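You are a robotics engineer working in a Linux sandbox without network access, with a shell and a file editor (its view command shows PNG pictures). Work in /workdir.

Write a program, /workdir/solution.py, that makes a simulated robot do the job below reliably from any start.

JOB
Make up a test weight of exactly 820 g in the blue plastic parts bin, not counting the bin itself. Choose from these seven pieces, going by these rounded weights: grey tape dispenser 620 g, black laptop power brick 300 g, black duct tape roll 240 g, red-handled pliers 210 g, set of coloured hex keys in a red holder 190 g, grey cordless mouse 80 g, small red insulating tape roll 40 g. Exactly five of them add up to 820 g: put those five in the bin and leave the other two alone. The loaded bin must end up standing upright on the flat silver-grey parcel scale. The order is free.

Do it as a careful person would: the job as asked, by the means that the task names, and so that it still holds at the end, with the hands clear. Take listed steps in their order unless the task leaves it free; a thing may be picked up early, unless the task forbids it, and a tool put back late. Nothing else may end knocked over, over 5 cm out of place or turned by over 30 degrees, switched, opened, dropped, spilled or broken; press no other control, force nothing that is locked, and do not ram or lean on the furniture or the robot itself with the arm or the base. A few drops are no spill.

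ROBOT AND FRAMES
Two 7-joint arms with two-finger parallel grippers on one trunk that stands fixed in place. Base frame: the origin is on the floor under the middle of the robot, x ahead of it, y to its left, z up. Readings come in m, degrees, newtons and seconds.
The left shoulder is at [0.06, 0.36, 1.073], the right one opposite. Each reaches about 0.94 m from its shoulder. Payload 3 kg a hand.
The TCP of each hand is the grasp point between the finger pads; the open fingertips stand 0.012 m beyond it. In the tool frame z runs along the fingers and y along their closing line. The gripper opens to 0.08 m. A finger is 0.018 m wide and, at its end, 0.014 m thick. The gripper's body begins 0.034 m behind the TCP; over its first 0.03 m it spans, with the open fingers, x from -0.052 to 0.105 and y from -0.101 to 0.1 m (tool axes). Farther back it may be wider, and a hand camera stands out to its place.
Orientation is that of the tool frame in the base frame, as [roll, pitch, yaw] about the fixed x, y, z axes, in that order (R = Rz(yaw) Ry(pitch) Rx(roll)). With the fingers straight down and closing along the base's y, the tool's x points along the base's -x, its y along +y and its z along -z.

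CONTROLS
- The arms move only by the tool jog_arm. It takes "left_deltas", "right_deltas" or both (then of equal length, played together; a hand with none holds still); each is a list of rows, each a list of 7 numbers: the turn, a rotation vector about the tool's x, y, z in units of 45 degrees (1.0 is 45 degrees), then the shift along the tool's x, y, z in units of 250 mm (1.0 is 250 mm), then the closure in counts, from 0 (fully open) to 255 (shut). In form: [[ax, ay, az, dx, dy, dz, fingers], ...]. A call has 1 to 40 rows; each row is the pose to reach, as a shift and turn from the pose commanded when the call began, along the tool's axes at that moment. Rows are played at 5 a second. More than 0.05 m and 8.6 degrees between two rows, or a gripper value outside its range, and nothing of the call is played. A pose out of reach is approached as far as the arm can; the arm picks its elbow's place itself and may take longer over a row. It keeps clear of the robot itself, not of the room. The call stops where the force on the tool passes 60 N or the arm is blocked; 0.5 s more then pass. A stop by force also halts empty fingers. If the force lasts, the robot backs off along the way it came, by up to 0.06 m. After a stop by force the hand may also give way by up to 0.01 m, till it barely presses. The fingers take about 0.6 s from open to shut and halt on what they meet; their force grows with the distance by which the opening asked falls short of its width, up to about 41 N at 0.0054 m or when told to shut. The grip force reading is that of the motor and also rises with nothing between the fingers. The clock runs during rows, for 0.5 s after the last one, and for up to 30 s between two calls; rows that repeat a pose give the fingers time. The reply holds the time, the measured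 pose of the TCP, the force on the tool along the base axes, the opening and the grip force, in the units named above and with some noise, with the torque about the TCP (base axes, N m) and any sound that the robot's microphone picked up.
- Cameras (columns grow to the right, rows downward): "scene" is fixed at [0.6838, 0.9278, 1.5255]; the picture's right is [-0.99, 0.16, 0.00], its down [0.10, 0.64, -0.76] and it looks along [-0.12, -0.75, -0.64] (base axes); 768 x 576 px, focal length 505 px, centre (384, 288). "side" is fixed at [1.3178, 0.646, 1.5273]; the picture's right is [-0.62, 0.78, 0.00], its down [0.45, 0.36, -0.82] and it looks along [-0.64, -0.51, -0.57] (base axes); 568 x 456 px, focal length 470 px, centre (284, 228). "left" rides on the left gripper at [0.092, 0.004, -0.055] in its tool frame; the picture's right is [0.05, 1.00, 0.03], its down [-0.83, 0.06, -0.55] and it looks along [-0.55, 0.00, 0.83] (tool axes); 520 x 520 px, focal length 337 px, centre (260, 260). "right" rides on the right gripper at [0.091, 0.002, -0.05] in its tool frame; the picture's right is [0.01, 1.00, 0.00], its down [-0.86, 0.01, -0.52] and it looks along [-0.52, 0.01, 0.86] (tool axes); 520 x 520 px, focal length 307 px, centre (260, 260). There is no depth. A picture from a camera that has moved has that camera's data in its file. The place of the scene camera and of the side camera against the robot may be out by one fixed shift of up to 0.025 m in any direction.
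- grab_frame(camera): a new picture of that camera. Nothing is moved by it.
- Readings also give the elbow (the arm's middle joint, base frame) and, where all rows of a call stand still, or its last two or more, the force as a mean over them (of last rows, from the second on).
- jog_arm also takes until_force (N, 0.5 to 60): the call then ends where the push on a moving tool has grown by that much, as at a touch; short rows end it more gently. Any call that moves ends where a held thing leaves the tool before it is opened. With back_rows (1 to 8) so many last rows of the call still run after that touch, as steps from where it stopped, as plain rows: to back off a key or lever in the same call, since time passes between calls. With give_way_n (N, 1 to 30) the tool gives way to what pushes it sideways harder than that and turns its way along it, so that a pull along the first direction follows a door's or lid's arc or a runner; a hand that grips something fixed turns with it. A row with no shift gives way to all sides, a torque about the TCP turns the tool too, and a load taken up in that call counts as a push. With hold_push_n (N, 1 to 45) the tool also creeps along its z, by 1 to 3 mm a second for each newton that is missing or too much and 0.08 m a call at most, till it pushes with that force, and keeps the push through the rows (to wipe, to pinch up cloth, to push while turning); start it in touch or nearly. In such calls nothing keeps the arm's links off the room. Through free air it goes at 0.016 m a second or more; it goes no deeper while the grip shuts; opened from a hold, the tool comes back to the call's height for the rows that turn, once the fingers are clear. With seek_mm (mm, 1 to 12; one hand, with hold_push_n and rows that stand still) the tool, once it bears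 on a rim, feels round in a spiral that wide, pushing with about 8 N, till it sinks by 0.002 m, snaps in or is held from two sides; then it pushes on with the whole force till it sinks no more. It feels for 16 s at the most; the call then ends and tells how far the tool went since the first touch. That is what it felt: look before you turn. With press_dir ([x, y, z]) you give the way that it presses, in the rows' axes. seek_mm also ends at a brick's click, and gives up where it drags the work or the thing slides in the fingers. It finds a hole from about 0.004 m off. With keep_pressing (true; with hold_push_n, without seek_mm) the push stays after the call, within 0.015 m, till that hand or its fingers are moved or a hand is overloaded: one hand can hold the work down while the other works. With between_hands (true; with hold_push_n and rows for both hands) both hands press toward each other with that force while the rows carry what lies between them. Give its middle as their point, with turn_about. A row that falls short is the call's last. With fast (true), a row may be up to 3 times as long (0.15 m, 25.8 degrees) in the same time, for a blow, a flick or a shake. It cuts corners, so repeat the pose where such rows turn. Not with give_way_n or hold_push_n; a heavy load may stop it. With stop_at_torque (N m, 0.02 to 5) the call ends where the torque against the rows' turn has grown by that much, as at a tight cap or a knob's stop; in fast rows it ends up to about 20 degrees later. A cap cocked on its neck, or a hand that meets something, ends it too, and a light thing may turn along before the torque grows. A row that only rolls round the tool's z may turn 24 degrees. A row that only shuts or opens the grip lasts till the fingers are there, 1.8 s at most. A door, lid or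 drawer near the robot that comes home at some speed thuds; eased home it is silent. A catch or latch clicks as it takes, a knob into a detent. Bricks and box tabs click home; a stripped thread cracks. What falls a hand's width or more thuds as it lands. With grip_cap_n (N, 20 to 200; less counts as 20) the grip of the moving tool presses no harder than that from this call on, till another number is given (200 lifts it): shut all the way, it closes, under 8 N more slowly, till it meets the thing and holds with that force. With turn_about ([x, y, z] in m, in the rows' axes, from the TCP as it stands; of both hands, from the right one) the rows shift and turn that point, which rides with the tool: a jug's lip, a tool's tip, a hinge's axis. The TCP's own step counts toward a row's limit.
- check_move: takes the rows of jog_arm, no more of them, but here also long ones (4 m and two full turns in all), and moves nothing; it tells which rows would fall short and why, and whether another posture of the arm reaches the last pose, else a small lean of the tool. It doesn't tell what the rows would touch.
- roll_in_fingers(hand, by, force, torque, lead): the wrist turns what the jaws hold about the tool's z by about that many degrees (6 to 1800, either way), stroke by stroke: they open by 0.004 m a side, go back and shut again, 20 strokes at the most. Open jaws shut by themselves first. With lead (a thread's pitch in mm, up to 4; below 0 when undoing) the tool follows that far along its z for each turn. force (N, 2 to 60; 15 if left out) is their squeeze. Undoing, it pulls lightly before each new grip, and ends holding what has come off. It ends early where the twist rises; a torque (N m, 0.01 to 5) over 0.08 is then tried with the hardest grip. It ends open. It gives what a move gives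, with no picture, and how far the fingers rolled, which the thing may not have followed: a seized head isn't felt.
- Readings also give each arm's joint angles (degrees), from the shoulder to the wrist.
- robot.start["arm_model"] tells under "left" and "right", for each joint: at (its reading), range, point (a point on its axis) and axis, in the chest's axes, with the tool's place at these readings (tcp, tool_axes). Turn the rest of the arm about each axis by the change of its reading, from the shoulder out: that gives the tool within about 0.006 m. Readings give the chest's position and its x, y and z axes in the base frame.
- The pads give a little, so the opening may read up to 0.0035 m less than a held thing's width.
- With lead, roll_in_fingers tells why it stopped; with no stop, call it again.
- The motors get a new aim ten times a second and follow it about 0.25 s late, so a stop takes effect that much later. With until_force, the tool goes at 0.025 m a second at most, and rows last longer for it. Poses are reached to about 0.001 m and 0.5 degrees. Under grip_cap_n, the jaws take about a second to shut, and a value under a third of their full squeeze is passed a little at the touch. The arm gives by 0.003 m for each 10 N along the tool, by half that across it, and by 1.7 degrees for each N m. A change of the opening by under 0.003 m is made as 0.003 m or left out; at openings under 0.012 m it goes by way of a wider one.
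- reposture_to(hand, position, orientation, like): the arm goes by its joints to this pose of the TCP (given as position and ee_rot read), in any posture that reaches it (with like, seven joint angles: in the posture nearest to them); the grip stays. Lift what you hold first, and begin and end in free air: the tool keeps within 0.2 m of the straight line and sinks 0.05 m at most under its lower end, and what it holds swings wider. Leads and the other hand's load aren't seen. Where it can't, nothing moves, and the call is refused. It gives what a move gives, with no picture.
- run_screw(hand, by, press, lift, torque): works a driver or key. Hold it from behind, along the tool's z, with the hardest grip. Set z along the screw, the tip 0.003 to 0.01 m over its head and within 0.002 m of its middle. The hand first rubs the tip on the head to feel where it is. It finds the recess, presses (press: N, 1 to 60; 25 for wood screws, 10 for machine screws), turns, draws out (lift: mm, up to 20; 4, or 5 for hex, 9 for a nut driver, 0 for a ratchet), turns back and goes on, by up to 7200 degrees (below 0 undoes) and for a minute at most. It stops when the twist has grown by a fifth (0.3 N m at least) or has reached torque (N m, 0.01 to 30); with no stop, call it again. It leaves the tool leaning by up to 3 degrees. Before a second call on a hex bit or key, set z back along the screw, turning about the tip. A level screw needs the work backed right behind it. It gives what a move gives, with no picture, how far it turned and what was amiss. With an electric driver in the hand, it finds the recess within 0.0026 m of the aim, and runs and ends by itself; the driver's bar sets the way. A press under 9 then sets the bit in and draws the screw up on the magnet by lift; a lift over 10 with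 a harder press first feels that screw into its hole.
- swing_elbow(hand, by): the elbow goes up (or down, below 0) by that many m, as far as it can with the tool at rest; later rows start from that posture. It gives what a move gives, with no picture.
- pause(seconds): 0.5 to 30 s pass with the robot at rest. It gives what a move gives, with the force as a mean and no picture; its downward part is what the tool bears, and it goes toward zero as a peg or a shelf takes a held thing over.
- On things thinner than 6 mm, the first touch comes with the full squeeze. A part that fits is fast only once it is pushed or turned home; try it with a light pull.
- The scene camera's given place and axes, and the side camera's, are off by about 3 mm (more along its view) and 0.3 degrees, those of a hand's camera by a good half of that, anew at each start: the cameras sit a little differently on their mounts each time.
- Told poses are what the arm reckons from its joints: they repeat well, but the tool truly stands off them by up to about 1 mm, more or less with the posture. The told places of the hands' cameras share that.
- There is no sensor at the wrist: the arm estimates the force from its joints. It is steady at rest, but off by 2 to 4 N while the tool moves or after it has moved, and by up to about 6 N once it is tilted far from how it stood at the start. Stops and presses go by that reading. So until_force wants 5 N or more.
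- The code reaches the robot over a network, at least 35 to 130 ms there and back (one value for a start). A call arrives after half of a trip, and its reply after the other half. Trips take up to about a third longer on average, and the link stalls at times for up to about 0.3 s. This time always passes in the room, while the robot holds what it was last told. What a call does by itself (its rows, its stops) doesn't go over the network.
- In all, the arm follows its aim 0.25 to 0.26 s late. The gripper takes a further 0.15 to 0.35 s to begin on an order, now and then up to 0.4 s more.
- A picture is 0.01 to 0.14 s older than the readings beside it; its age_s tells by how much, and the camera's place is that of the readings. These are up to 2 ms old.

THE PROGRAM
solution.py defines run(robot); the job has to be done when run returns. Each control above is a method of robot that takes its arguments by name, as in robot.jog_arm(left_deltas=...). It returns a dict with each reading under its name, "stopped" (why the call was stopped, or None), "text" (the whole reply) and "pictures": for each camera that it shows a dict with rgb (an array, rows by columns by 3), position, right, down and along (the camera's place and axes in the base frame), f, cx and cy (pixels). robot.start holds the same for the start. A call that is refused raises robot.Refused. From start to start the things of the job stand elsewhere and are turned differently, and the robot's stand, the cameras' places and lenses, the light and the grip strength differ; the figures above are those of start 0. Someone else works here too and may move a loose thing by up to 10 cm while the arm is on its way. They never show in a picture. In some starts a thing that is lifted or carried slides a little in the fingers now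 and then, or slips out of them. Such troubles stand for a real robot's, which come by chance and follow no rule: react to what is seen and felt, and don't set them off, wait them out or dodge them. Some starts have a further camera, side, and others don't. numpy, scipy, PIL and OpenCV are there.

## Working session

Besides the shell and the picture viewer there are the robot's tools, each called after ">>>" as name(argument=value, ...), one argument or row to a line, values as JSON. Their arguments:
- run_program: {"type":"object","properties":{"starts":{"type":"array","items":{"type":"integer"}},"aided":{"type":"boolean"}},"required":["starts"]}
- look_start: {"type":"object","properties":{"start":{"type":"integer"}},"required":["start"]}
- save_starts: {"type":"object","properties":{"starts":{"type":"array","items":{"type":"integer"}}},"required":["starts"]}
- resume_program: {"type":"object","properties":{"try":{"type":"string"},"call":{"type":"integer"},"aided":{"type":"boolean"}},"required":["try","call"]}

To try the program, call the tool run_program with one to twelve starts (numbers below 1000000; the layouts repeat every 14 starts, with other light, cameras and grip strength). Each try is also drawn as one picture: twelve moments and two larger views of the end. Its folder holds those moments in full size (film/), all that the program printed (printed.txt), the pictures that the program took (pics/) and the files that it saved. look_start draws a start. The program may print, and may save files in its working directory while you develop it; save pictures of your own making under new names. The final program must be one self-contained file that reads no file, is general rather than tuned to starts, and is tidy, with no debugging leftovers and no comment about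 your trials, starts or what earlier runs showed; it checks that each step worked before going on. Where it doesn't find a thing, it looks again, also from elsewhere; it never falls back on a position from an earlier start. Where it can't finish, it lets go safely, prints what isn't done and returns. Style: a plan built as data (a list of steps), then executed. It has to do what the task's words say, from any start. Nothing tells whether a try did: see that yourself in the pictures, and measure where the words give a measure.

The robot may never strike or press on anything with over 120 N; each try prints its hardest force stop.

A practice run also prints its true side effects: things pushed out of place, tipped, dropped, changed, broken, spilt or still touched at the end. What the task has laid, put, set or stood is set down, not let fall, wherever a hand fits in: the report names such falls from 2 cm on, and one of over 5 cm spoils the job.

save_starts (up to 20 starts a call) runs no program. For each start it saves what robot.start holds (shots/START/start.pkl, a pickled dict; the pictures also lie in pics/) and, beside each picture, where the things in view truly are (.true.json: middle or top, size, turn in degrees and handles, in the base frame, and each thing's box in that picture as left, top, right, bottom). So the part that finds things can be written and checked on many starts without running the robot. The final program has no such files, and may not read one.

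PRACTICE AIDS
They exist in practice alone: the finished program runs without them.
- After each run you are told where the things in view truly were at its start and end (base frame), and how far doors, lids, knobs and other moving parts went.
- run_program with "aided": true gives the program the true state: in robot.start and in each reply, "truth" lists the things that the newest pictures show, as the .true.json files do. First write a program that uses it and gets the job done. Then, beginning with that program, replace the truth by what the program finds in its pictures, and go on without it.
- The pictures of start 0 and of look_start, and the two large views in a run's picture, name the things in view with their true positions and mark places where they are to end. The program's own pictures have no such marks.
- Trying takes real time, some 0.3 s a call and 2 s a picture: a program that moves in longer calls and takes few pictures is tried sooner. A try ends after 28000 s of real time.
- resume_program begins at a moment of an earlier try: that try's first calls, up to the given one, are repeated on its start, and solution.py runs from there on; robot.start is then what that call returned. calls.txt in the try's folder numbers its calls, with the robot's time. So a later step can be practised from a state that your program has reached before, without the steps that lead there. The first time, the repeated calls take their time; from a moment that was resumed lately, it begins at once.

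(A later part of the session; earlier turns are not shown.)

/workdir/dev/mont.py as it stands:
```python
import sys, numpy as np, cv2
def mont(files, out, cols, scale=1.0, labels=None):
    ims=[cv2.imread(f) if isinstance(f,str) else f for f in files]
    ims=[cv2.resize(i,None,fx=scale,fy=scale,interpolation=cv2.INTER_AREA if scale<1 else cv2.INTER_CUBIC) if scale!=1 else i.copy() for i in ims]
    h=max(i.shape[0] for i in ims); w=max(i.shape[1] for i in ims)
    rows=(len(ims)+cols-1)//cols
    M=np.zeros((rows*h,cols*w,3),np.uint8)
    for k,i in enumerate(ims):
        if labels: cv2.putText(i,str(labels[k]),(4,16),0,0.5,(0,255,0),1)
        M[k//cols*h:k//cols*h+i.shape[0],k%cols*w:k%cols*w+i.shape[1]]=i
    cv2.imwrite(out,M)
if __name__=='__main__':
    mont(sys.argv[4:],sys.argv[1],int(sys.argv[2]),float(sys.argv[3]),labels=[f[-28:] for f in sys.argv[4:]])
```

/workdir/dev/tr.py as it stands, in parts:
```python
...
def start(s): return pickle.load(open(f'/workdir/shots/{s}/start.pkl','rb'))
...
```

```bash
cd /workdir; grep -v stopped runs/006*/printed.txt | cut -c1-200 | head -8
```

```text
[ 0.708 -0.223  0.783]
body vs back (deep) a -0.0129 b 0.0011 z 0.0651 [0.708, -0.211, 0.846] 3.0 0 [-0.4, -0.2, -2.5]
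finger vs front a 0.0993 b 0.0004 z 0.0676 [0.709, -0.222, 0.846] 3.0 0 [-1.7, 1.7, -2.7]
finger vs back ledge a -0.0994 b 0.0001 z 0.1173 [0.709, -0.212, 0.846] 3.0 0 [0.1, -0.4, -3.1]
knuckle vs front a 0.0888 b 0.0305 z 0.0468 [0.708, -0.223, 0.846] 3.0 0 [0.5, 2.0, -3.2]
finger vs side a 0.0000 b 0.0585 z 0.1220 [0.698, -0.224, 0.846] 3.0 0 [1.1, -0.1, -2.6]
finger vs side a 0.0000 b -0.0576 z 0.1214 [0.708, -0.224, 0.846] 3.0 0 [-1.2, -0.4, -2.7]
front top a 0.1204 b -0.0002 z 0.0810 [0.708, -0.224, 0.846] 4.0 0 [-0.7, 0.1, -1.7]
```

View /workdir/view/a.png

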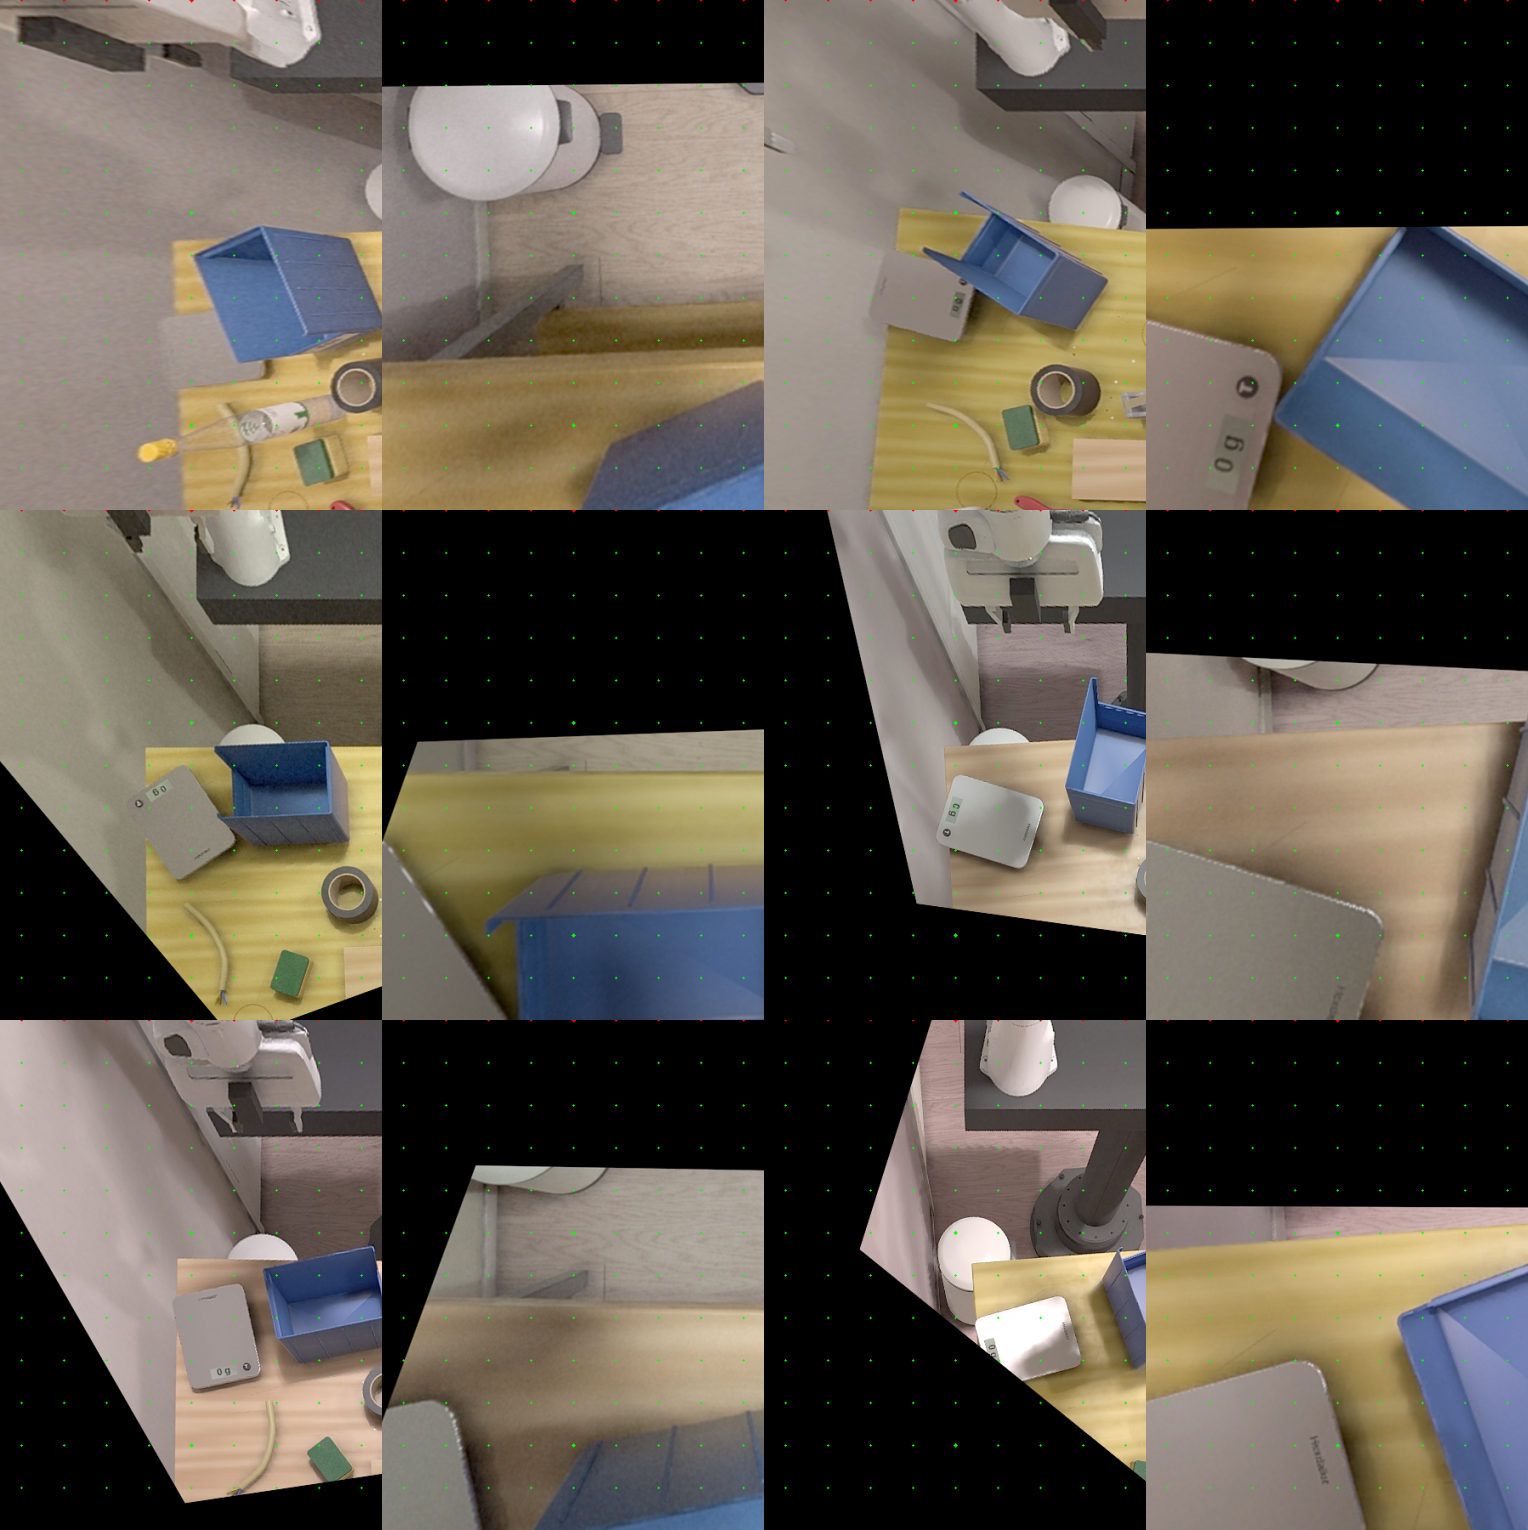

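```bash
cd /workdir; cat > dev/p1.py <<'E'
import numpy as np, pickle
from scipy.spatial.transform import Rotation as Rot
def pose(x=0.,y=0.,z=0.,yaw=0.,roll=0.,pitch=0.):
    T=np.eye(4); T[:3,:3]=Rot.from_euler('ZXY',[yaw,roll,pitch],degrees=True).as_matrix(); T[:3,3]=x,y,z; return T
DOWN=np.diag([-1.,1,-1,1]); inv=np.linalg.inv
def up(T,dz): return pose(z=dz)@T
def wrap(a): return (a+180)%360-180
def heading(T): return np.degrees(np.arctan2(T[1,0]-T[0,1],T[0,0]+T[1,1]))
PICS=[]; TRUTH={}
class Arm:
    def __init__(s,robot,side):
        s.robot=robot; s.side=side; s.sign=1 if side=='left' else -1; s.S=np.array([.06,.36*s.sign,1.073]); s.read(robot.start); s.aim=s.at.copy()
        s.closure=255 if robot.start[side+'_grasp_force']>10 else round(255*(1-s.gap/.08))
    def read(s,r):
        s.r=r; s.at=np.eye(4); s.at[:3,3]=r[s.side+'_position']; s.at[:3,:3]=Rot.from_euler('xyz',r[s.side+'_ee_rot'],degrees=True).as_matrix(); s.gap=r[s.side+'_finger_gap']
        for t in r.get('truth',[]): TRUTH[t['name']]=t
    def twist(s,T):
        d=T[:3,3]-s.S; mid=np.degrees(np.arctan2(d[1],d[0]))-45*s.sign; t=wrap(heading(T@DOWN)-mid); return t,mid+t
    def stretch(s,T):
        z=T[:3,2]; d=T[:3,3]-.207*z-s.S; e=d-(d@z)*z; return np.linalg.norm(d-.088*e/np.linalg.norm(e))
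    def ok(s,T): return s.stretch(T)<.705 and abs(s.twist(T)[0])<150
    def route(s,A,B,step):
        ya,yb=s.twist(A)[1],s.twist(B)[1]
        la,lb=[Rot.from_matrix((T@DOWN@pose(yaw=-y))[:3,:3]).as_rotvec() for T,y in((A,ya),(B,yb))]
        n=int(max(np.linalg.norm(B[:3,3]-A[:3,3])/step,np.hypot(yb-ya,np.degrees(np.linalg.norm(lb-la)))/7))+1
        out=[]
        for u in np.arange(1,n+1)/n:
            T=pose(*(A[:3,3]*(1-u)+B[:3,3]*u),yaw=ya+(yb-ya)*u)@DOWN; T[:3,:3]=Rot.from_rotvec(la+(lb-la)*u).as_matrix()@T[:3,:3]; out.append(T)
        return out
    def move(s,*goals,step=.04,hold=1,**kw):
        P=[];A=s.aim
        for B in goals: P+=s.route(A,B,step); A=B
        P+=[P[-1]]*hold
        for i in range(0,len(P),40):
            D=[inv(s.aim)@T for T in P[i:i+40]]
            r=s.robot.jog_arm(**{s.side+'_deltas':[[*(Rot.from_matrix(d[:3,:3]).as_rotvec(degrees=True)/45).tolist(),*(d[:3,3]/.25).tolist(),s.closure] for d in D]},**kw); s.read(r); s.aim=s.aim@D[-1]
            e=np.linalg.norm(s.aim[:3,3]-s.at[:3,3])
            if r['stopped'] or e>.006:
                print('  STOP',s.side,r['stopped'],round(e,4),[(k,r[k]) for k in r if 'reach' in k or 'sound' in k]); s.aim=s.at.copy(); return False
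        return True
    def grip(s,w): s.closure=int(np.clip(round(255*(1-w/.08)),0,255)); s.move(s.aim)
    def show(s,tag):
        L=s.r;h=s.side; print(tag,h,'t',L['t'],'err',np.round((s.at-s.aim)[:3,3]*1000,1),'F',L[h+'_wrist_force'],'gap',s.gap,L[h+'_grasp_force'],'q',np.round(L[h+'_joint angles']).astype(int),'tw %.0f st %.3f'%(s.twist(s.at)[0],s.stretch(s.at)))
    def snap(s,tag,cam=None):
        cam=cam or s.side; r=s.robot.grab_frame(camera=cam)
        for t in r.get('truth',[]): TRUTH[t['name']]=t
        p=dict(r['pictures'][cam]); p.update(tag=tag,cam=cam,tool=s.at.copy(),gap=s.gap,truth=dict(TRUTH)); PICS.append(p)
NAMES=dict(bin='parts bin',scale='parcel scale',brick='laptop power brick',keys='hex key set',pliers='pliers',mouse='cordless mouse',tape='insulating tape')
def true(n):
    t=TRUTH[NAMES[n]]; return pose(*t['centre'][:2],t['centre'][2]-t['size'][2]/2,t['yaw']+dict(bin=180,mouse=90).get(n,0))
def rel(n):
    t=TRUTH[NAMES[n]]; print('   in bin:',n,np.round((inv(true('bin'))@[*t['centre'],1])[:3]*1000),'yaw',round(wrap(heading(true(n))-heading(true('bin')))),'tilt',t['tilt'],'| bin',TRUTH['parts bin']['centre'],TRUTH['parts bin']['yaw'],TRUTH['parts bin']['tilt'])
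E
cat > dev/e6.py <<'E'
# bin frame: +y front, camera over the -x wall
SLOT=dict(brick=(pose(0,-.006,.008),pose(-.033,0,.024,pitch=25)@DOWN,.052),
 keys=(pose(-.012,.062,.012,roll=11),pose(-.02,0,.024,pitch=25)@DOWN,.036),
 tape=(pose(-.033,.064,.036),pose(0,0,.019,pitch=15)@DOWN,.062),
 mouse=(pose(-.005,-.006,.035),pose(0,0,.019,pitch=15)@DOWN,.059))
def run(robot):
    L,R=Arm(robot,'left'),Arm(robot,'right'); z0=true('bin')[2,3]
    park={a:pose(.45,.40*a.sign,1.15)@DOWN for a in(L,R)}
    try:
        L.move(park[L])
        best=None
        for turn in(90,-90):
          for side in(1,-1):
            G=true('scale')@pose(0,.012,.018,turn); M=np.diag([side,1,1,1.])
            mir=lambda T,M=M,side=side:M@T@np.diag([1,side,1,1.])
            Ps=[G@mir(a@g) for a,g,_ in SLOT.values()]
            for wx in(1,-1):
              for fl in(90,-90):
                g=pose(.0735*wx,0,.105,fl)@DOWN; Q=Ps+[G@g,true('bin')@g]
                c=max(R.stretch(T) for T in Q)+.001*max(abs(R.twist(T)[0]) for T in Q)+.0005*abs(R.twist(Q[-1])[1]-R.twist(Q[-2])[1])+(not all(map(R.ok,Q)))
                if best is None or c<best[0]: best=(c,G,g,mir,side)
        c,G,g,mir,side=best; print('cost',c,side)
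        B=true('bin')@g; R.grip(.03); R.move(up(B,.08)); R.move(B,step=.02); R.grip(0); R.show('bin grip'); R.move(up(B,.06),step=.015); R.snap('binheld'); print(TRUTH['parts bin']); R.show('bin up')
        R.move(up(G@g,.042),step=.025); R.snap('binheld'); print(TRUTH['parts bin']); R.move(up(G@g,-.001),step=.005,until_force=10); R.show('bin down'); R.grip(.025); R.move(up(G@g,.15)); R.snap('bin'); print(TRUTH['parts bin'],G[:3,3],heading(G))
        spot=(.66,-.1)
        def relay(n,w,zg,yaw,sx=0):
            R.move(park[R]); P=true(n); C=[]
            for fl in(0,180):
                for tl in(0,15,-15,30,-30):
                    g=pose(sx,0,zg,fl,pitch=tl)@DOWN
                    for y in ((yaw,yaw+180) if n!='pliers' else (yaw,)):
                        Q=pose(*spot,z0,y)
                        C.append((abs(tl)+.1*abs(L.twist(P@g)[0])+.1*abs(L.twist(Q@g)[0])+1000*(2-L.ok(P@g)-L.ok(Q@g)),len(C),g,Q))
            c,_,g,Q=min(C); print('relay',n,c)
            L.grip(w+.016); L.move(up(P@g,.2)); L.move(up(P@g,.11)); L.snap('pre '+n); L.move(P@g,step=.02); L.grip(0); L.show('grip'); L.move(up(P@g,.07),step=.02); L.snap('held '+n); print(TRUTH[NAMES[n]]['tilt'])
            L.move(up(Q@g,.07)); L.move(up(Q@g,.001),step=.015); L.grip(w+.016); L.move(up(Q@g,.2)); L.snap('post '+n); L.move(park[L])
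        for n,(slot,g,w) in SLOT.items():
            T=true('bin')@mir(slot@g)
            relay(n,w,g[2,3]-.003,heading(T@DOWN))
            P=true(n)
            if n=='tape': P=pose(*P[:3,3],heading(T@DOWN))
            elif abs(wrap(heading(P)-heading(T@DOWN)))>90: P=P@pose(yaw=180)
            R.grip(w+.016); R.move(up(P@g,.12)); R.snap('pre '+n); R.move(P@g,step=.02); R.grip(0); R.show('grip'); R.snap('grip '+n); R.move(up(P@g,.175),step=.03); R.snap('held '+n)
            R.move(up(T,.15)); R.snap('over '+n); rel(n); T=true('bin')@mir(slot@g); R.move(up(T,.13)); R.move(T,step=.005,hold=0,until_force=9); R.show('down'); R.snap('down '+n); rel(n); R.snap('down',cam='scene')
            R.grip(R.gap+.007); R.move(up(R.aim,.04),step=.01,hold=0); R.move(up(T,.2)); R.snap('after '+n); rel(n)
        print('PLIERS at',R.r['t'])
        relay('pliers',.045,.015,-90,-.005)
    finally: pickle.dump(PICS,open('pics.pkl','wb'))
E
cat dev/p1.py dev/e6.py > solution.py
```

```text
(no output)
```

>>> run_program(
  starts=[9],
  aided=true,
)

```text
start 9: the program ran to its end; ended at 270 s after 160 calls; force stops 0; side effects: none; picture: runs/007_start9/film.png
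truly, at the start (base frame, m): laptop power brick middle [0.73, 0.466, 0.785], turned 12.0 degrees; parts bin middle [0.7, -0.162, 0.834], turned -169.0 degrees; hex key set middle [0.819, 0.099, 0.786], turned 162.0 degrees; pliers middle [0.775, 0.34, 0.779], turned -113.0 degrees; cordless mouse middle [0.655, 0.148, 0.79], turned 133.0 degrees; insulating tape middle [0.606, 0.018, 0.781], turned 66.0 degrees; parcel scale middle [0.733, -0.445, 0.781], turned 102.0 degrees; parcel scale tare button middle [0.805, -0.374, 0.791], slid to -0.0 (shut 0.0, open 0.002)
truly, at the end (base frame, m): laptop power brick middle [0.722, -0.456, 0.807], turned -166.0 degrees; parts bin middle [0.719, -0.444, 0.852], turned -168.0 degrees; hex key set middle [0.694, -0.389, 0.808], turned -169.0 degrees; pliers middle [0.651, -0.099, 0.779], turned -90.0 degrees; cordless mouse middle [0.716, -0.45, 0.839], turned 101.0 degrees; insulating tape middle [0.674, -0.387, 0.831], turned 10.0 degrees; parcel scale middle [0.733, -0.445, 0.781], turned 102.0 degrees; mug middle [0.636, 0.62, 0.819], turned 102.0 degrees
truly, parts that move: parcel scale tare button slides from 0 (shut) to 2 (open) mm: -0 at the start, -0 to -0 on the way, -0 at the end; sixteen amp breaker lever turns from -35 (shut) to 35 (open) degrees: -35 at the start, -35 to -35 on the way, -35 at the end
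70427151506
grip left t 94.1 err [-0.3 -0.4 -0.1] F [-0.9, 0.8, 0.2] gap 0.0361 39.0 q [  7  63  17  68 -24  37  13] tw 46 st 0.672
0
grip right t 115.7 err [-0.6 -0.3 -0.4] F [-0.5, -1.4, -0.2] gap 0.0361 38.9 q [  3  54  26  81 -17  75  18] tw -55 st 0.640
   in bin: keys [-12.  59. 176.] yaw -180 tilt 11 | bin [0.72, -0.449, 0.852] -168.0 0
down right t 127.5 err [-0.6 -0.6 -0.5] F [0.7, 0.6, -0.7] gap 0.0361 39.3 q [-21  49  21  83 -13  78 -11] tw -27 st 0.634
   in bin: keys [-13.  59.  25.] yaw -180 tilt 11 | bin [0.721, -0.449, 0.852] -168.0 0
   in bin: keys [-14.  60.  19.] yaw 179 tilt 0 | bin [0.721, -0.449, 0.852] -168.0 0
relay tape 12.24618767558251
grip left t 145.8 err [-0.6 -0.1  0.1] F [1.3, -1.3, 0.4] gap 0.0612 39.4 q [ 28  40   4 105  -4  35 -79] tw -37 st 0.561
0
grip right t 170.0 err [-0.4 -0.1  0.1] F [0.8, -1.0, 1.3] gap 0.0612 39.0 q [ -1  53  30  86 -24  63  24] tw -56 st 0.624
   in bin: tape [-33.  63. 196.] yaw 0 tilt 0 | bin [0.721, -0.449, 0.852] -168.0 0
  STOP right stopped in row 26 (right hand): the force on the tool changed by as much as was asked; the commanded pose now lies on the row's line, as far along as the tool got 0.0035 []
down right t 181.7 err [0. 0. 0.] F [-0.2, -0.4, -1.1] gap 0.0612 39.3 q [-26  40  28  98 -24  64   0] tw -30 st 0.584
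   in bin: tape [-32.  63.  49.] yaw 0 tilt 0 | bin [0.72, -0.449, 0.852] -168.0 0
   in bin: tape [-32.  59.  41.] yaw 0 tilt 0 | bin [0.719, -0.444, 0.852] -168.0 0
relay mouse 15.791270888136234
grip left t 200.3 err [-1.6  0.2 -1.6] F [0.1, -0.9, -0.4] gap 0.0564 38.7 q [  18   39    1  108   -2   34 -116] tw -72 st 0.549
0
grip right t 224.5 err [-1.   0.3  0.5] F [0.1, -0.6, 0.6] gap 0.0545 38.7 q [ -5  55  35  86 -28  64  26] tw -57 st 0.622
   in bin: mouse [ -6.  -7. 202.] yaw -180 tilt 0 | bin [0.719, -0.444, 0.852] -168.0 0
  STOP right stopped in row 27 (right hand): the force on the tool changed by as much as was asked; the commanded pose now lies on the row's line, as far along as the tool got 0.0067 []
down right t 237.1 err [0. 0. 0.] F [0.1, -0.6, 0.5] gap 0.0545 38.9 q [-30  48  31  85 -28  70  -4] tw -25 st 0.627
   in bin: mouse [-4. -7. 58.] yaw -180 tilt 0 | bin [0.719, -0.444, 0.852] -168.0 0
   in bin: mouse [-4. -5. 49.] yaw 179 tilt 0 | bin [0.719, -0.444, 0.852] -168.0 0
PLIERS at 241.9
relay pliers 7.459543582707654
grip left t 255.8 err [-0.7 -0.1 -0.9] F [0.5, -0.9, -1.1] gap 0.0497 38.4 q [   5   52   -5   84    5   45 -114] tw -67 st 0.634
1
```

```bash
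cd /workdir; cut -c1-220 runs/007*/printed.txt | head -42
```

```text
cost 0.7078992376334144 1
bin grip right t 10.5 err [-0.4 -0.1  1. ] F [-0.5, 0.6, 2.0] gap 0.003 39.1 q [ 10  24   8 118  -5  38 -80] tw 38 st 0.506
{'name': 'parts bin', 'centre': [0.698, -0.164, 0.891], 'size': [0.15, 0.235, 0.125], 'yaw': -169.0, 'tilt': 2, 'foot_top_z': [0.826, 0.957], 'handles': [[0.676, -0.051, 0.894]]}
bin up right t 12.1 err [-0.7 -0.8  0. ] F [0.1, 0.0, -3.5] gap 0.003 38.5 q [  9  18   9 116  -4  47 -81] tw 38 st 0.514
{'name': 'parts bin', 'centre': [0.72, -0.449, 0.892], 'size': [0.15, 0.235, 0.125], 'yaw': -168.0, 'tilt': 2, 'foot_top_z': [0.827, 0.957], 'handles': [[0.696, -0.337, 0.894]]}
bin down right t 18.3 err [-0.4 -0.5  1.6] F [-1.2, -0.4, 2.5] gap 0.003 39.7 q [ -11   22    1  117    0   40 -112] tw 67 st 0.508
{'name': 'parts bin', 'centre': [0.72, -0.449, 0.852], 'size': [0.15, 0.235, 0.125], 'yaw': -168.0, 'tilt': 0, 'foot_top_z': [0.79, 0.915], 'handles': [[0.697, -0.337, 0.854]]} [ 0.72126223 -0.44749494  0.79      ] 12.00
relay brick 13.353362920764223
grip left t 35.1 err [ 0.  -0.9  0.1] F [-2.0, -0.1, 3.1] gap 0.052 38.6 q [-3 45 -6 95  7 40 -1] tw 48 st 0.595
0
grip right t 64.5 err [ 0.2 -0.2  0.7] F [1.1, -0.2, 2.4] gap 0.052 39.3 q [  6  51  22  85 -12  72  18] tw -57 st 0.629
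   in bin: brick [ -0.  -7. 172.] yaw -180 tilt 0 | bin [0.72, -0.449, 0.852] -168.0 0
down right t 76.5 err [-0.8 -0.6 -0.3] F [0.3, -0.3, -2.6] gap 0.052 39.1 q [-17  49  13  81 -18  76 -10] tw -24 st 0.639
   in bin: brick [-1. -7. 22.] yaw -180 tilt 0 | bin [0.72, -0.449, 0.852] -168.0 0
   in bin: brick [-0. -7. 18.] yaw -180 tilt 0 | bin [0.72, -0.449, 0.852] -168.0 0
relay keys 29.289870427151506
grip left t 94.1 err [-0.3 -0.4 -0.1] F [-0.9, 0.8, 0.2] gap 0.0361 39.0 q [  7  63  17  68 -24  37  13] tw 46 st 0.672
0
grip right t 115.7 err [-0.6 -0.3 -0.4] F [-0.5, -1.4, -0.2] gap 0.0361 38.9 q [  3  54  26  81 -17  75  18] tw -55 st 0.640
   in bin: keys [-12.  59. 176.] yaw -180 tilt 11 | bin [0.72, -0.449, 0.852] -168.0 0
down right t 127.5 err [-0.6 -0.6 -0.5] F [0.7, 0.6, -0.7] gap 0.0361 39.3 q [-21  49  21  83 -13  78 -11] tw -27 st 0.634
   in bin: keys [-13.  59.  25.] yaw -180 tilt 11 | bin [0.721, -0.449, 0.852] -168.0 0
   in bin: keys [-14.  60.  19.] yaw 179 tilt 0 | bin [0.721, -0.449, 0.852] -168.0 0
relay tape 12.24618767558251
grip left t 145.8 err [-0.6 -0.1  0.1] F [1.3, -1.3, 0.4] gap 0.0612 39.4 q [ 28  40   4 105  -4  35 -79] tw -37 st 0.561
0
grip right t 170.0 err [-0.4 -0.1  0.1] F [0.8, -1.0, 1.3] gap 0.0612 39.0 q [ -1  53  30  86 -24  63  24] tw -56 st 0.624
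   in bin: tape [-33.  63. 196.] yaw 0 tilt 0 | bin [0.721, -0.449, 0.852] -168.0 0
  STOP right stopped in row 26 (right hand): the force on the tool changed by as much as was asked; the commanded pose now lies on the row's line, as far along as the tool got 0.0035 []
down right t 181.7 err [0. 0. 0.] F [-0.2, -0.4, -1.1] gap 0.0612 39.3 q [-26  40  28  98 -24  64   0] tw -30 st 0.584
   in bin: tape [-32.  63.  49.] yaw 0 tilt 0 | bin [0.72, -0.449, 0.852] -168.0 0
   in bin: tape [-32.  59.  41.] yaw 0 tilt 0 | bin [0.719, -0.444, 0.852] -168.0 0
relay mouse 15.791270888136234
grip left t 200.3 err [-1.6  0.2 -1.6] F [0.1, -0.9, -0.4] gap 0.0564 38.7 q [  18   39    1  108   -2   34 -116] tw -72 st 0.549
0
grip right t 224.5 err [-1.   0.3  0.5] F [0.1, -0.6, 0.6] gap 0.0545 38.7 q [ -5  55  35  86 -28  64  26] tw -57 st 0.622
   in bin: mouse [ -6.  -7. 202.] yaw -180 tilt 0 | bin [0.719, -0.444, 0.852] -168.0 0
  STOP right stopped in row 27 (right hand): the force on the tool changed by as much as was asked; the commanded pose now lies on the row's line, as far along as the tool got 0.0067 []
down right t 237.1 err [0. 0. 0.] F [0.1, -0.6, 0.5] gap 0.0545 38.9 q [-30  48  31  85 -28  70  -4] tw -25 st 0.627
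   in bin: mouse [-4. -7. 58.] yaw -180 tilt 0 | bin [0.719, -0.444, 0.852] -168.0 0
   in bin: mouse [-4. -5. 49.] yaw 179 tilt 0 | bin [0.719, -0.444, 0.852] -168.0 0
PLIERS at 241.9
```

```bash
cd /workdir/dev; cat > pv.py <<'E'
import sys,pickle,glob,re
from mont import mont
def load(n): return pickle.load(open(glob.glob(f'/workdir/runs/{int(n):03d}_*/pics.pkl')[0],'rb'))
if __name__=='__main__':
    P=[(n,i,p) for n in sys.argv[1].split(',') for i,p in enumerate(load(n)) if re.search(sys.argv[2],f"#{i} {p['tag']} {p['cam']}")]
    mont([p['rgb'][...,::-1].copy() for n,i,p in P],'/workdir/view/a.png',int(sys.argv[3]),float(sys.argv[4]),[f"{n} {i} {p['tag']}" for n,i,p in P]); print(len(P))
E
python3 pv.py 7 '(bin|over|down|after).* right' 5 0.65; tail -3 ../runs/007*/calls.txt
cat > e7.py <<'E'
def run(robot):
    L,R=Arm(robot,'left'),Arm(robot,'right'); R.snap('x'); R.snap('x',cam='scene'); z0=true('scale')[2,3]
    n='pliers'
    try:
        P=true(n); P[2,3]=z0; print(TRUTH['pliers'])
        g=pose(-.066,0,.0155,0,pitch=-20)@DOWN
        R.grip(.072); R.move(up(P@g,.2)); R.snap('pre '+n); R.move(P@g,step=.02); R.grip(0); R.show('grip'); R.snap('grip '+n)
        tip=pose(.0865,0,0)
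        arc=[P@tip@pose(pitch=a)@inv(tip)@g for a in range(5,56,5)]
        R.move(*arc); R.snap('raised'); rel(n)
        R.move(up(R.aim,.17),step=.025); R.snap('held'); rel(n)
        B=true('bin'); at=lambda a,dz:B@pose(0,-.102,.004+dz,-90,pitch=a)@inv(tip)@g
        R.move(at(55,.15)); R.snap('over'); rel(n); R.show('over')
        R.move(at(55,.012),step=.01); R.snap('in'); rel(n)
        R.move(*[at(a,0.0) for a in (50,45,40,36,33)],step=.005,until_force=8,hold=0); R.snap('down'); rel(n); R.show('down'); print((inv(B)@R.at)[:3,3])
        R.grip(R.gap+.007); R.snap('open'); rel(n); R.move(up(R.aim,.1),step=.02); R.snap('after'); rel(n); rel('mouse')
        R.move(B@pose(0,.0,.2,0)@DOWN); R.snap('after')
        R.read(robot.pause(seconds=20)); rel(n); rel('mouse'); R.snap('end',cam='scene')
    finally: pickle.dump(PICS,open('pics.pkl','wb'))
E
cat p1.py e7.py > ../solution.py
```

```text
15
158 266.0 s jog_arm
159 266.1 s grab_frame
160 270.1 s jog_arm
```

View /workdir/view/a.png

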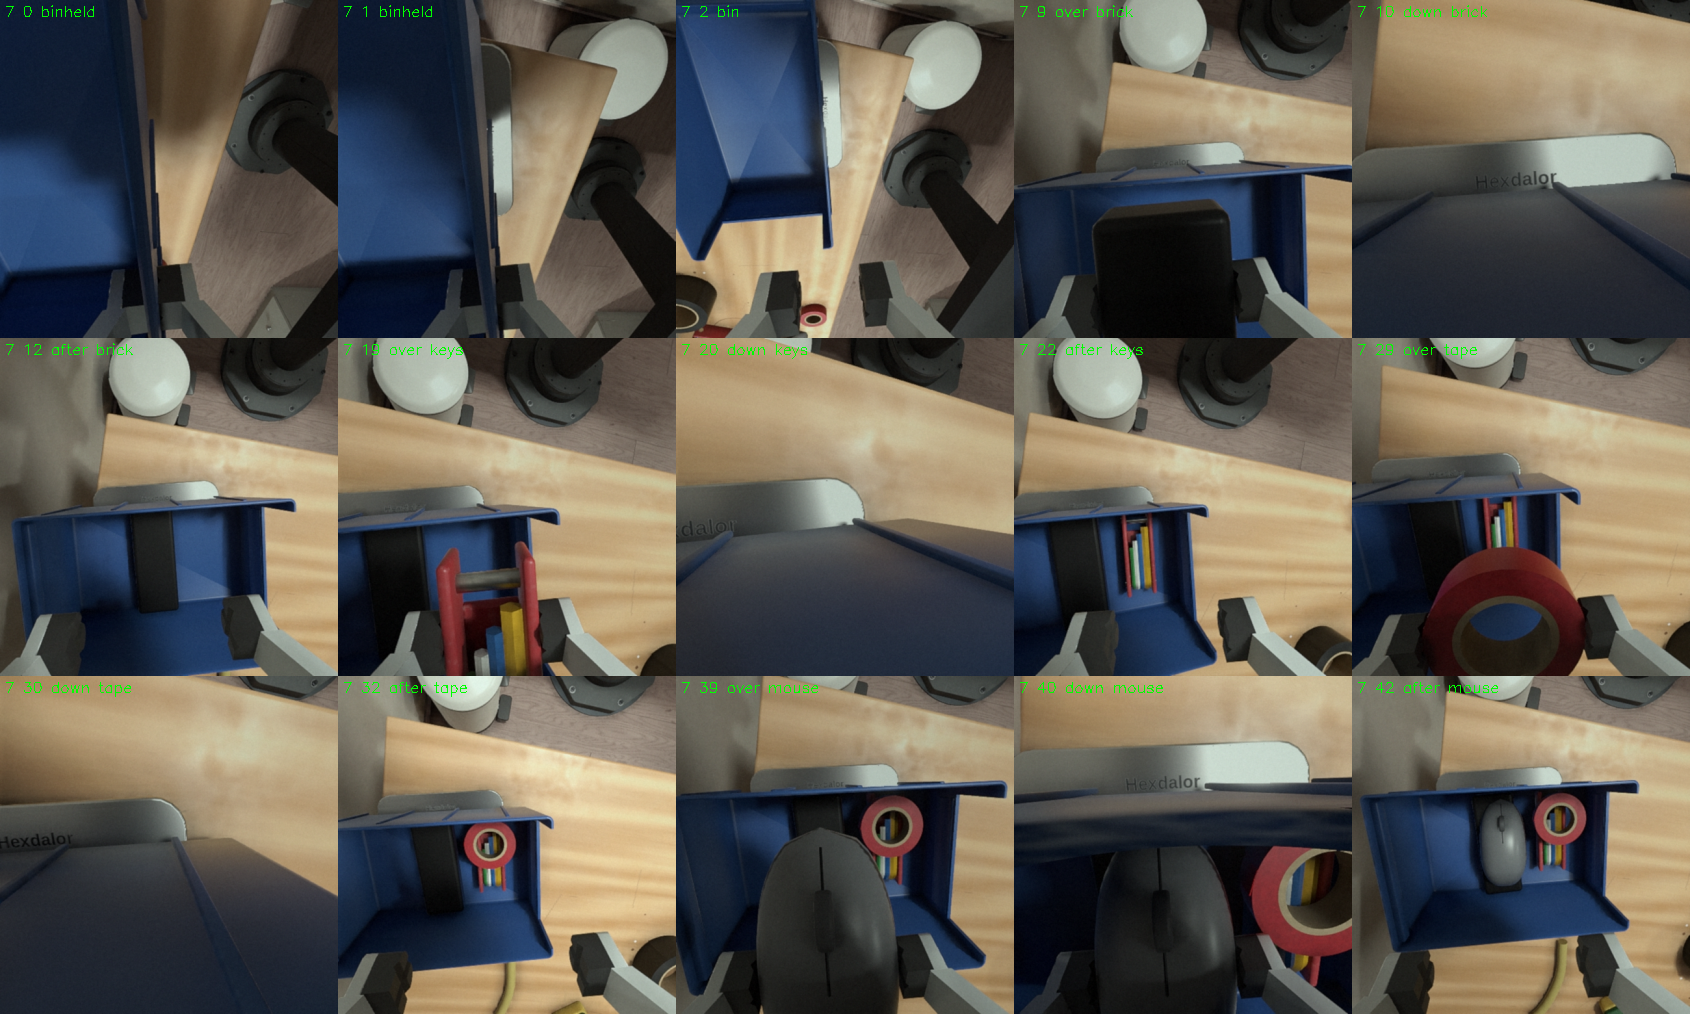

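>>> resume_program(
  try="007_start9",
  call=160,
  aided=true,
)

```text
start 9: the program ran to its end; ended at 325 s after 26 calls; force stops 0; side effects: none; picture: runs/008_start9/film.png
truly, at the start (base frame, m): laptop power brick middle [0.73, 0.466, 0.785], turned 12.0 degrees; parts bin middle [0.7, -0.162, 0.834], turned -169.0 degrees; hex key set middle [0.819, 0.099, 0.786], turned 162.0 degrees; pliers middle [0.775, 0.34, 0.779], turned -113.0 degrees; cordless mouse middle [0.655, 0.148, 0.79], turned 133.0 degrees; insulating tape middle [0.606, 0.018, 0.781], turned 66.0 degrees; parcel scale middle [0.733, -0.445, 0.781], turned 102.0 degrees; parcel scale tare button middle [0.805, -0.374, 0.791], slid to -0.0 (shut 0.0, open 0.002)
truly, at the end (base frame, m): laptop power brick middle [0.722, -0.456, 0.807], turned -166.0 degrees; parts bin middle [0.719, -0.444, 0.852], turned -168.0 degrees; hex key set middle [0.694, -0.389, 0.808], turned -169.0 degrees; pliers middle [0.722, -0.481, 0.843], turned -71.0 degrees; cordless mouse middle [0.716, -0.443, 0.839], turned 103.0 degrees; insulating tape middle [0.674, -0.387, 0.831], turned 10.0 degrees; parcel scale middle [0.733, -0.445, 0.781], turned 102.0 degrees; parcel scale tare button middle [0.805, -0.374, 0.791], slid to -0.0 (shut 0.0, open 0.002); short cable offcut middle [0.995, -0.364, 0.78], turned -11.0 degrees; mug middle [0.636, 0.62, 0.819], turned 102.0 degrees
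truly, parts that move: parcel scale tare button slides from 0 (shut) to 2 (open) mm: -0 at the start, -0 to -0 on the way, -0 at the end; sixteen amp breaker lever turns from -35 (shut) to 35 (open) degrees: -35 at the start, -35 to -35 on the way, -35 at the end
{'name': 'pliers', 'centre': [0.651, -0.099, 0.779], 'size': [0.173, 0.04, 0.016], 'yaw': -90.0, 'tilt': 1, 'foot_top_z': [0.77, 0.789], 'handles': [[0.659, -0.059, 0.779]]}
grip right t 280.4 err [-0.4 -1.7 -1.2] F [-0.7, -1.5, 0.5] gap 0.0557 38.9 q [-108  -69  125   83   38   64  105] tw -164 st 0.630
   in bin: pliers [ -7. 309.  56.] yaw -94 tilt 56 | bin [0.719, -0.444, 0.852] -168.0 0
   in bin: pliers [ -7. 310. 225.] yaw -93 tilt 56 | bin [0.719, -0.444, 0.852] -168.0 0
   in bin: pliers [ -3. -59. 229.] yaw -81 tilt 57 | bin [0.719, -0.444, 0.852] -168.0 0
over right t 288.8 err [-0.1 -1.8  0.7] F [-0.4, 0.7, -1.5] gap 0.0554 38.7 q [-164  -51  116   65   68  114   44] tw -113 st 0.671
   in bin: pliers [ -3. -59.  91.] yaw -82 tilt 56 | bin [0.719, -0.444, 0.852] -168.0 0
   in bin: pliers [ -3. -36.  60.] yaw -85 tilt 32 | bin [0.719, -0.444, 0.852] -168.0 0
down right t 296.4 err [ 0.3 -2.   2.1] F [1.2, -1.9, 3.7] gap 0.0554 38.0 q [-138  -61  111   93   68   80   36] tw -117 st 0.587
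[-8.84205511e-05  1.54561374e-02  1.02200000e-01]
   in bin: pliers [ -5. -37.  53.] yaw -83 tilt 33 | bin [0.719, -0.444, 0.852] -168.0 0
   in bin: pliers [ -5. -37.  53.] yaw -83 tilt 33 | bin [0.719, -0.444, 0.852] -168.0 0
   in bin: mouse [-3.  2. 49.] yaw -179 tilt 0 | bin [0.719, -0.444, 0.852] -168.0 0
   in bin: pliers [ -5. -37.  53.] yaw -83 tilt 33 | bin [0.719, -0.444, 0.852] -168.0 0
   in bin: mouse [-3.  2. 49.] yaw -179 tilt 0 | bin [0.719, -0.444, 0.852] -168.0 0
```

```bash
cd /workdir/dev; python3 pv.py 8 '(pre|grip|held|over|in|down|open|after|end) ' 4 0.65
```

```text
10
```

View /workdir/view/a.png

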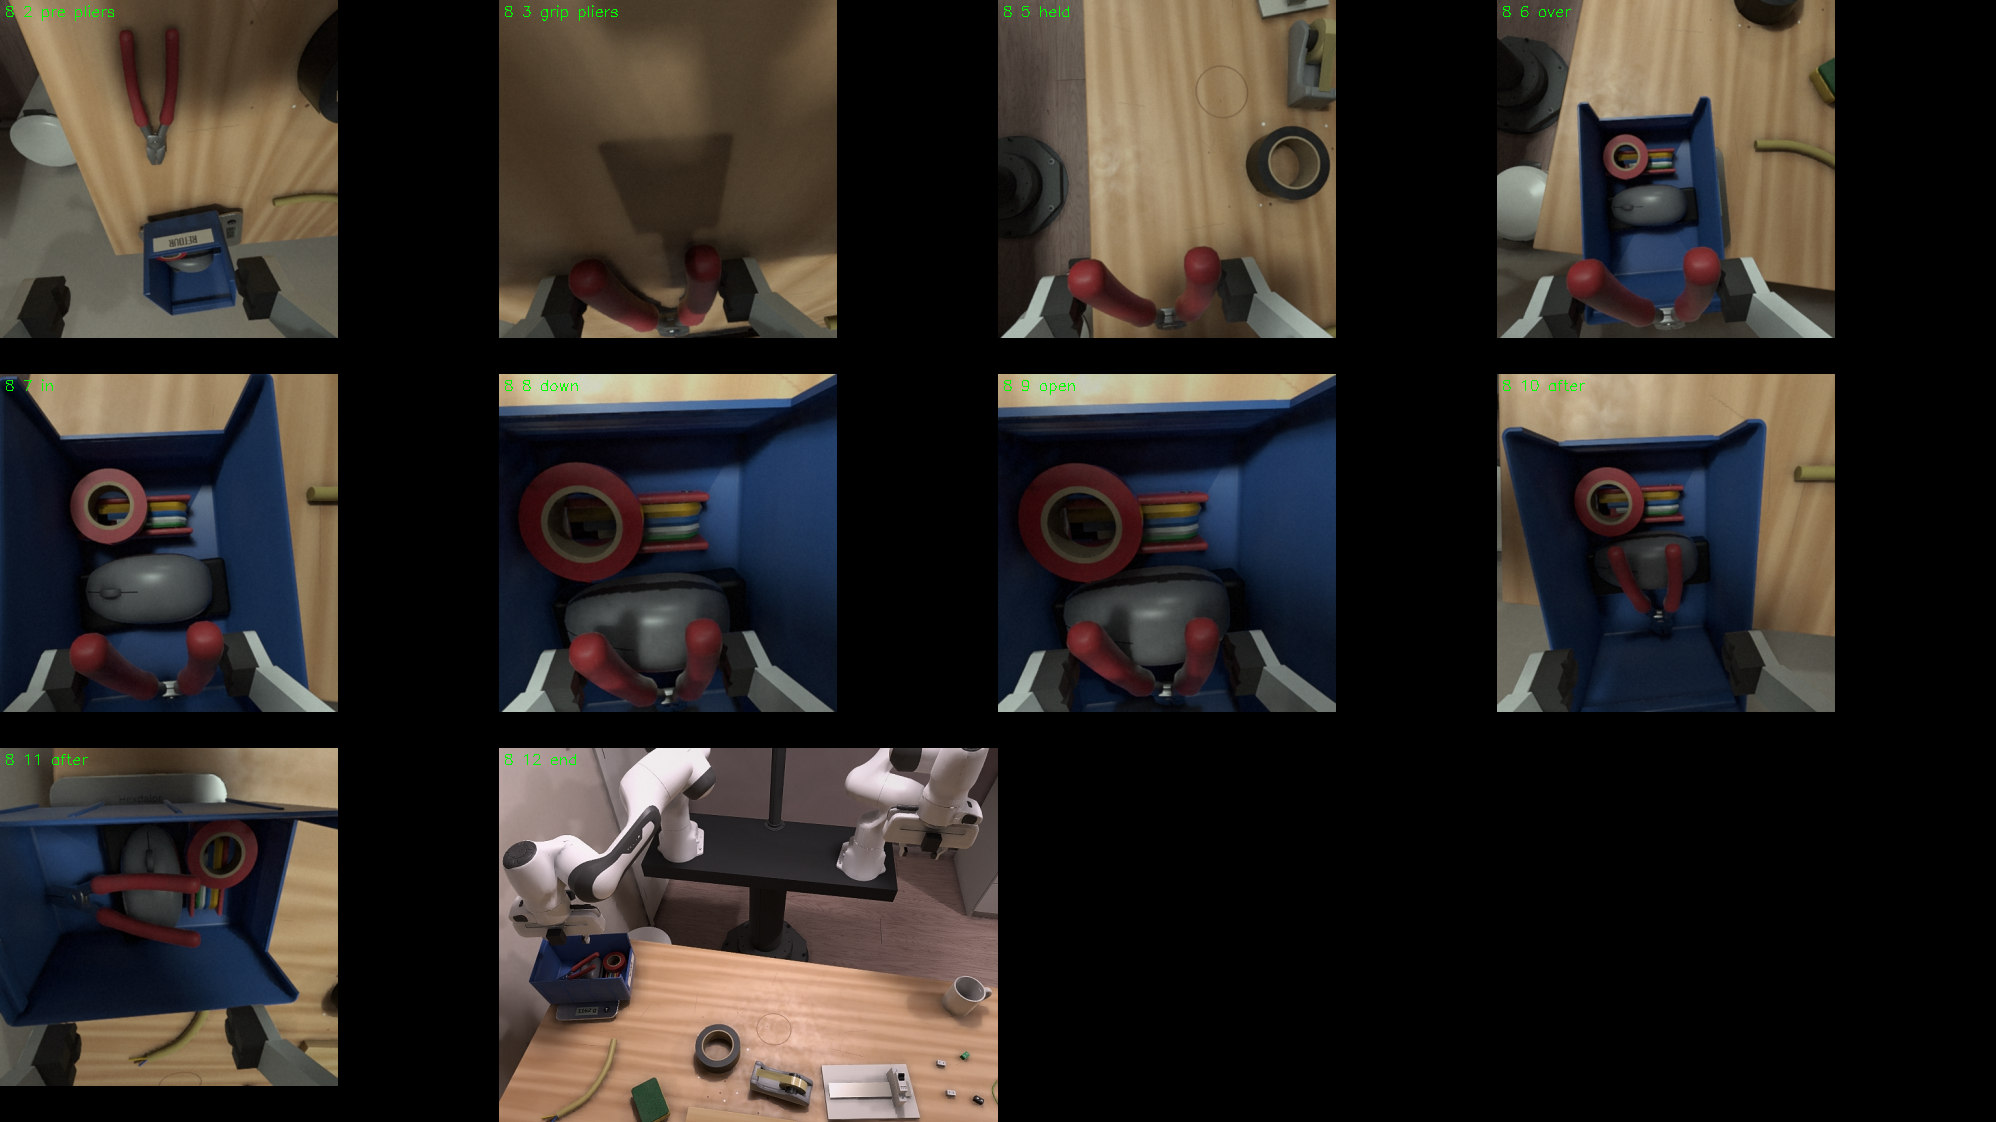

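```bash
cd /workdir/dev; cat > e8.py <<'E'
def run(robot):
    L,R=Arm(robot,'left'),Arm(robot,'right'); z0=true('bin')[2,3]
    for a in (L,R):
        p=dict(robot.start['pictures'][a.side]); p.update(tag='start',cam=a.side,tool=a.at.copy(),gap=a.gap,truth=dict(TRUTH)); PICS.append(p)
    try:
        L.move(pose(.5,.4,1.15)@DOWN)
        for x,y,w in ((.6,-.1,0),(.76,-.2,-70),(.6,-.42,0),(.78,-.38,80)):
            R.move(pose(x,y,1.12,w)@DOWN,hold=2); R.snap('survey')
        S=true('scale'); R.move(pose(S[0,3]-.06,S[1,3],z0+.25)@DOWN,hold=2); R.snap('near scale')
        S=true('bin'); R.move(pose(S[0,3]-.03,S[1,3],z0+.28)@DOWN,hold=2); R.snap('near bin')
        R.move(pose(.45,-.4,1.15)@DOWN)
        for x,y,w in ((.58,.62,0),(.78,.45,-80),(.6,.38,0),(.76,.2,70),(.6,.1,0)):
            L.move(pose(x,y,1.12,w)@DOWN,hold=2); L.snap('survey')
        for n in ('tape','keys','mouse','brick','pliers'):
            P=true(n); C=[]
            for fl in (0,180):
                for tl in (0,15,-15):
                    T=P@pose(0,0,.135,fl,pitch=tl)@DOWN; C.append((abs(tl)+.1*abs(L.twist(T)[0])+1000*(1-L.ok(T)),len(C),T))
            T=min(C)[2]; L.move(up(L.aim,max(0,z0+.25-L.aim[2,3])),up(T,.115),T,hold=2); L.snap('near '+n)
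    finally:
        for p in PICS: p['truth']={**TRUTH,**p['truth']}
        pickle.dump(PICS,open('pics.pkl','wb'))
E
cat p1.py e8.py > ../solution.py
```

```text
(no output)
```

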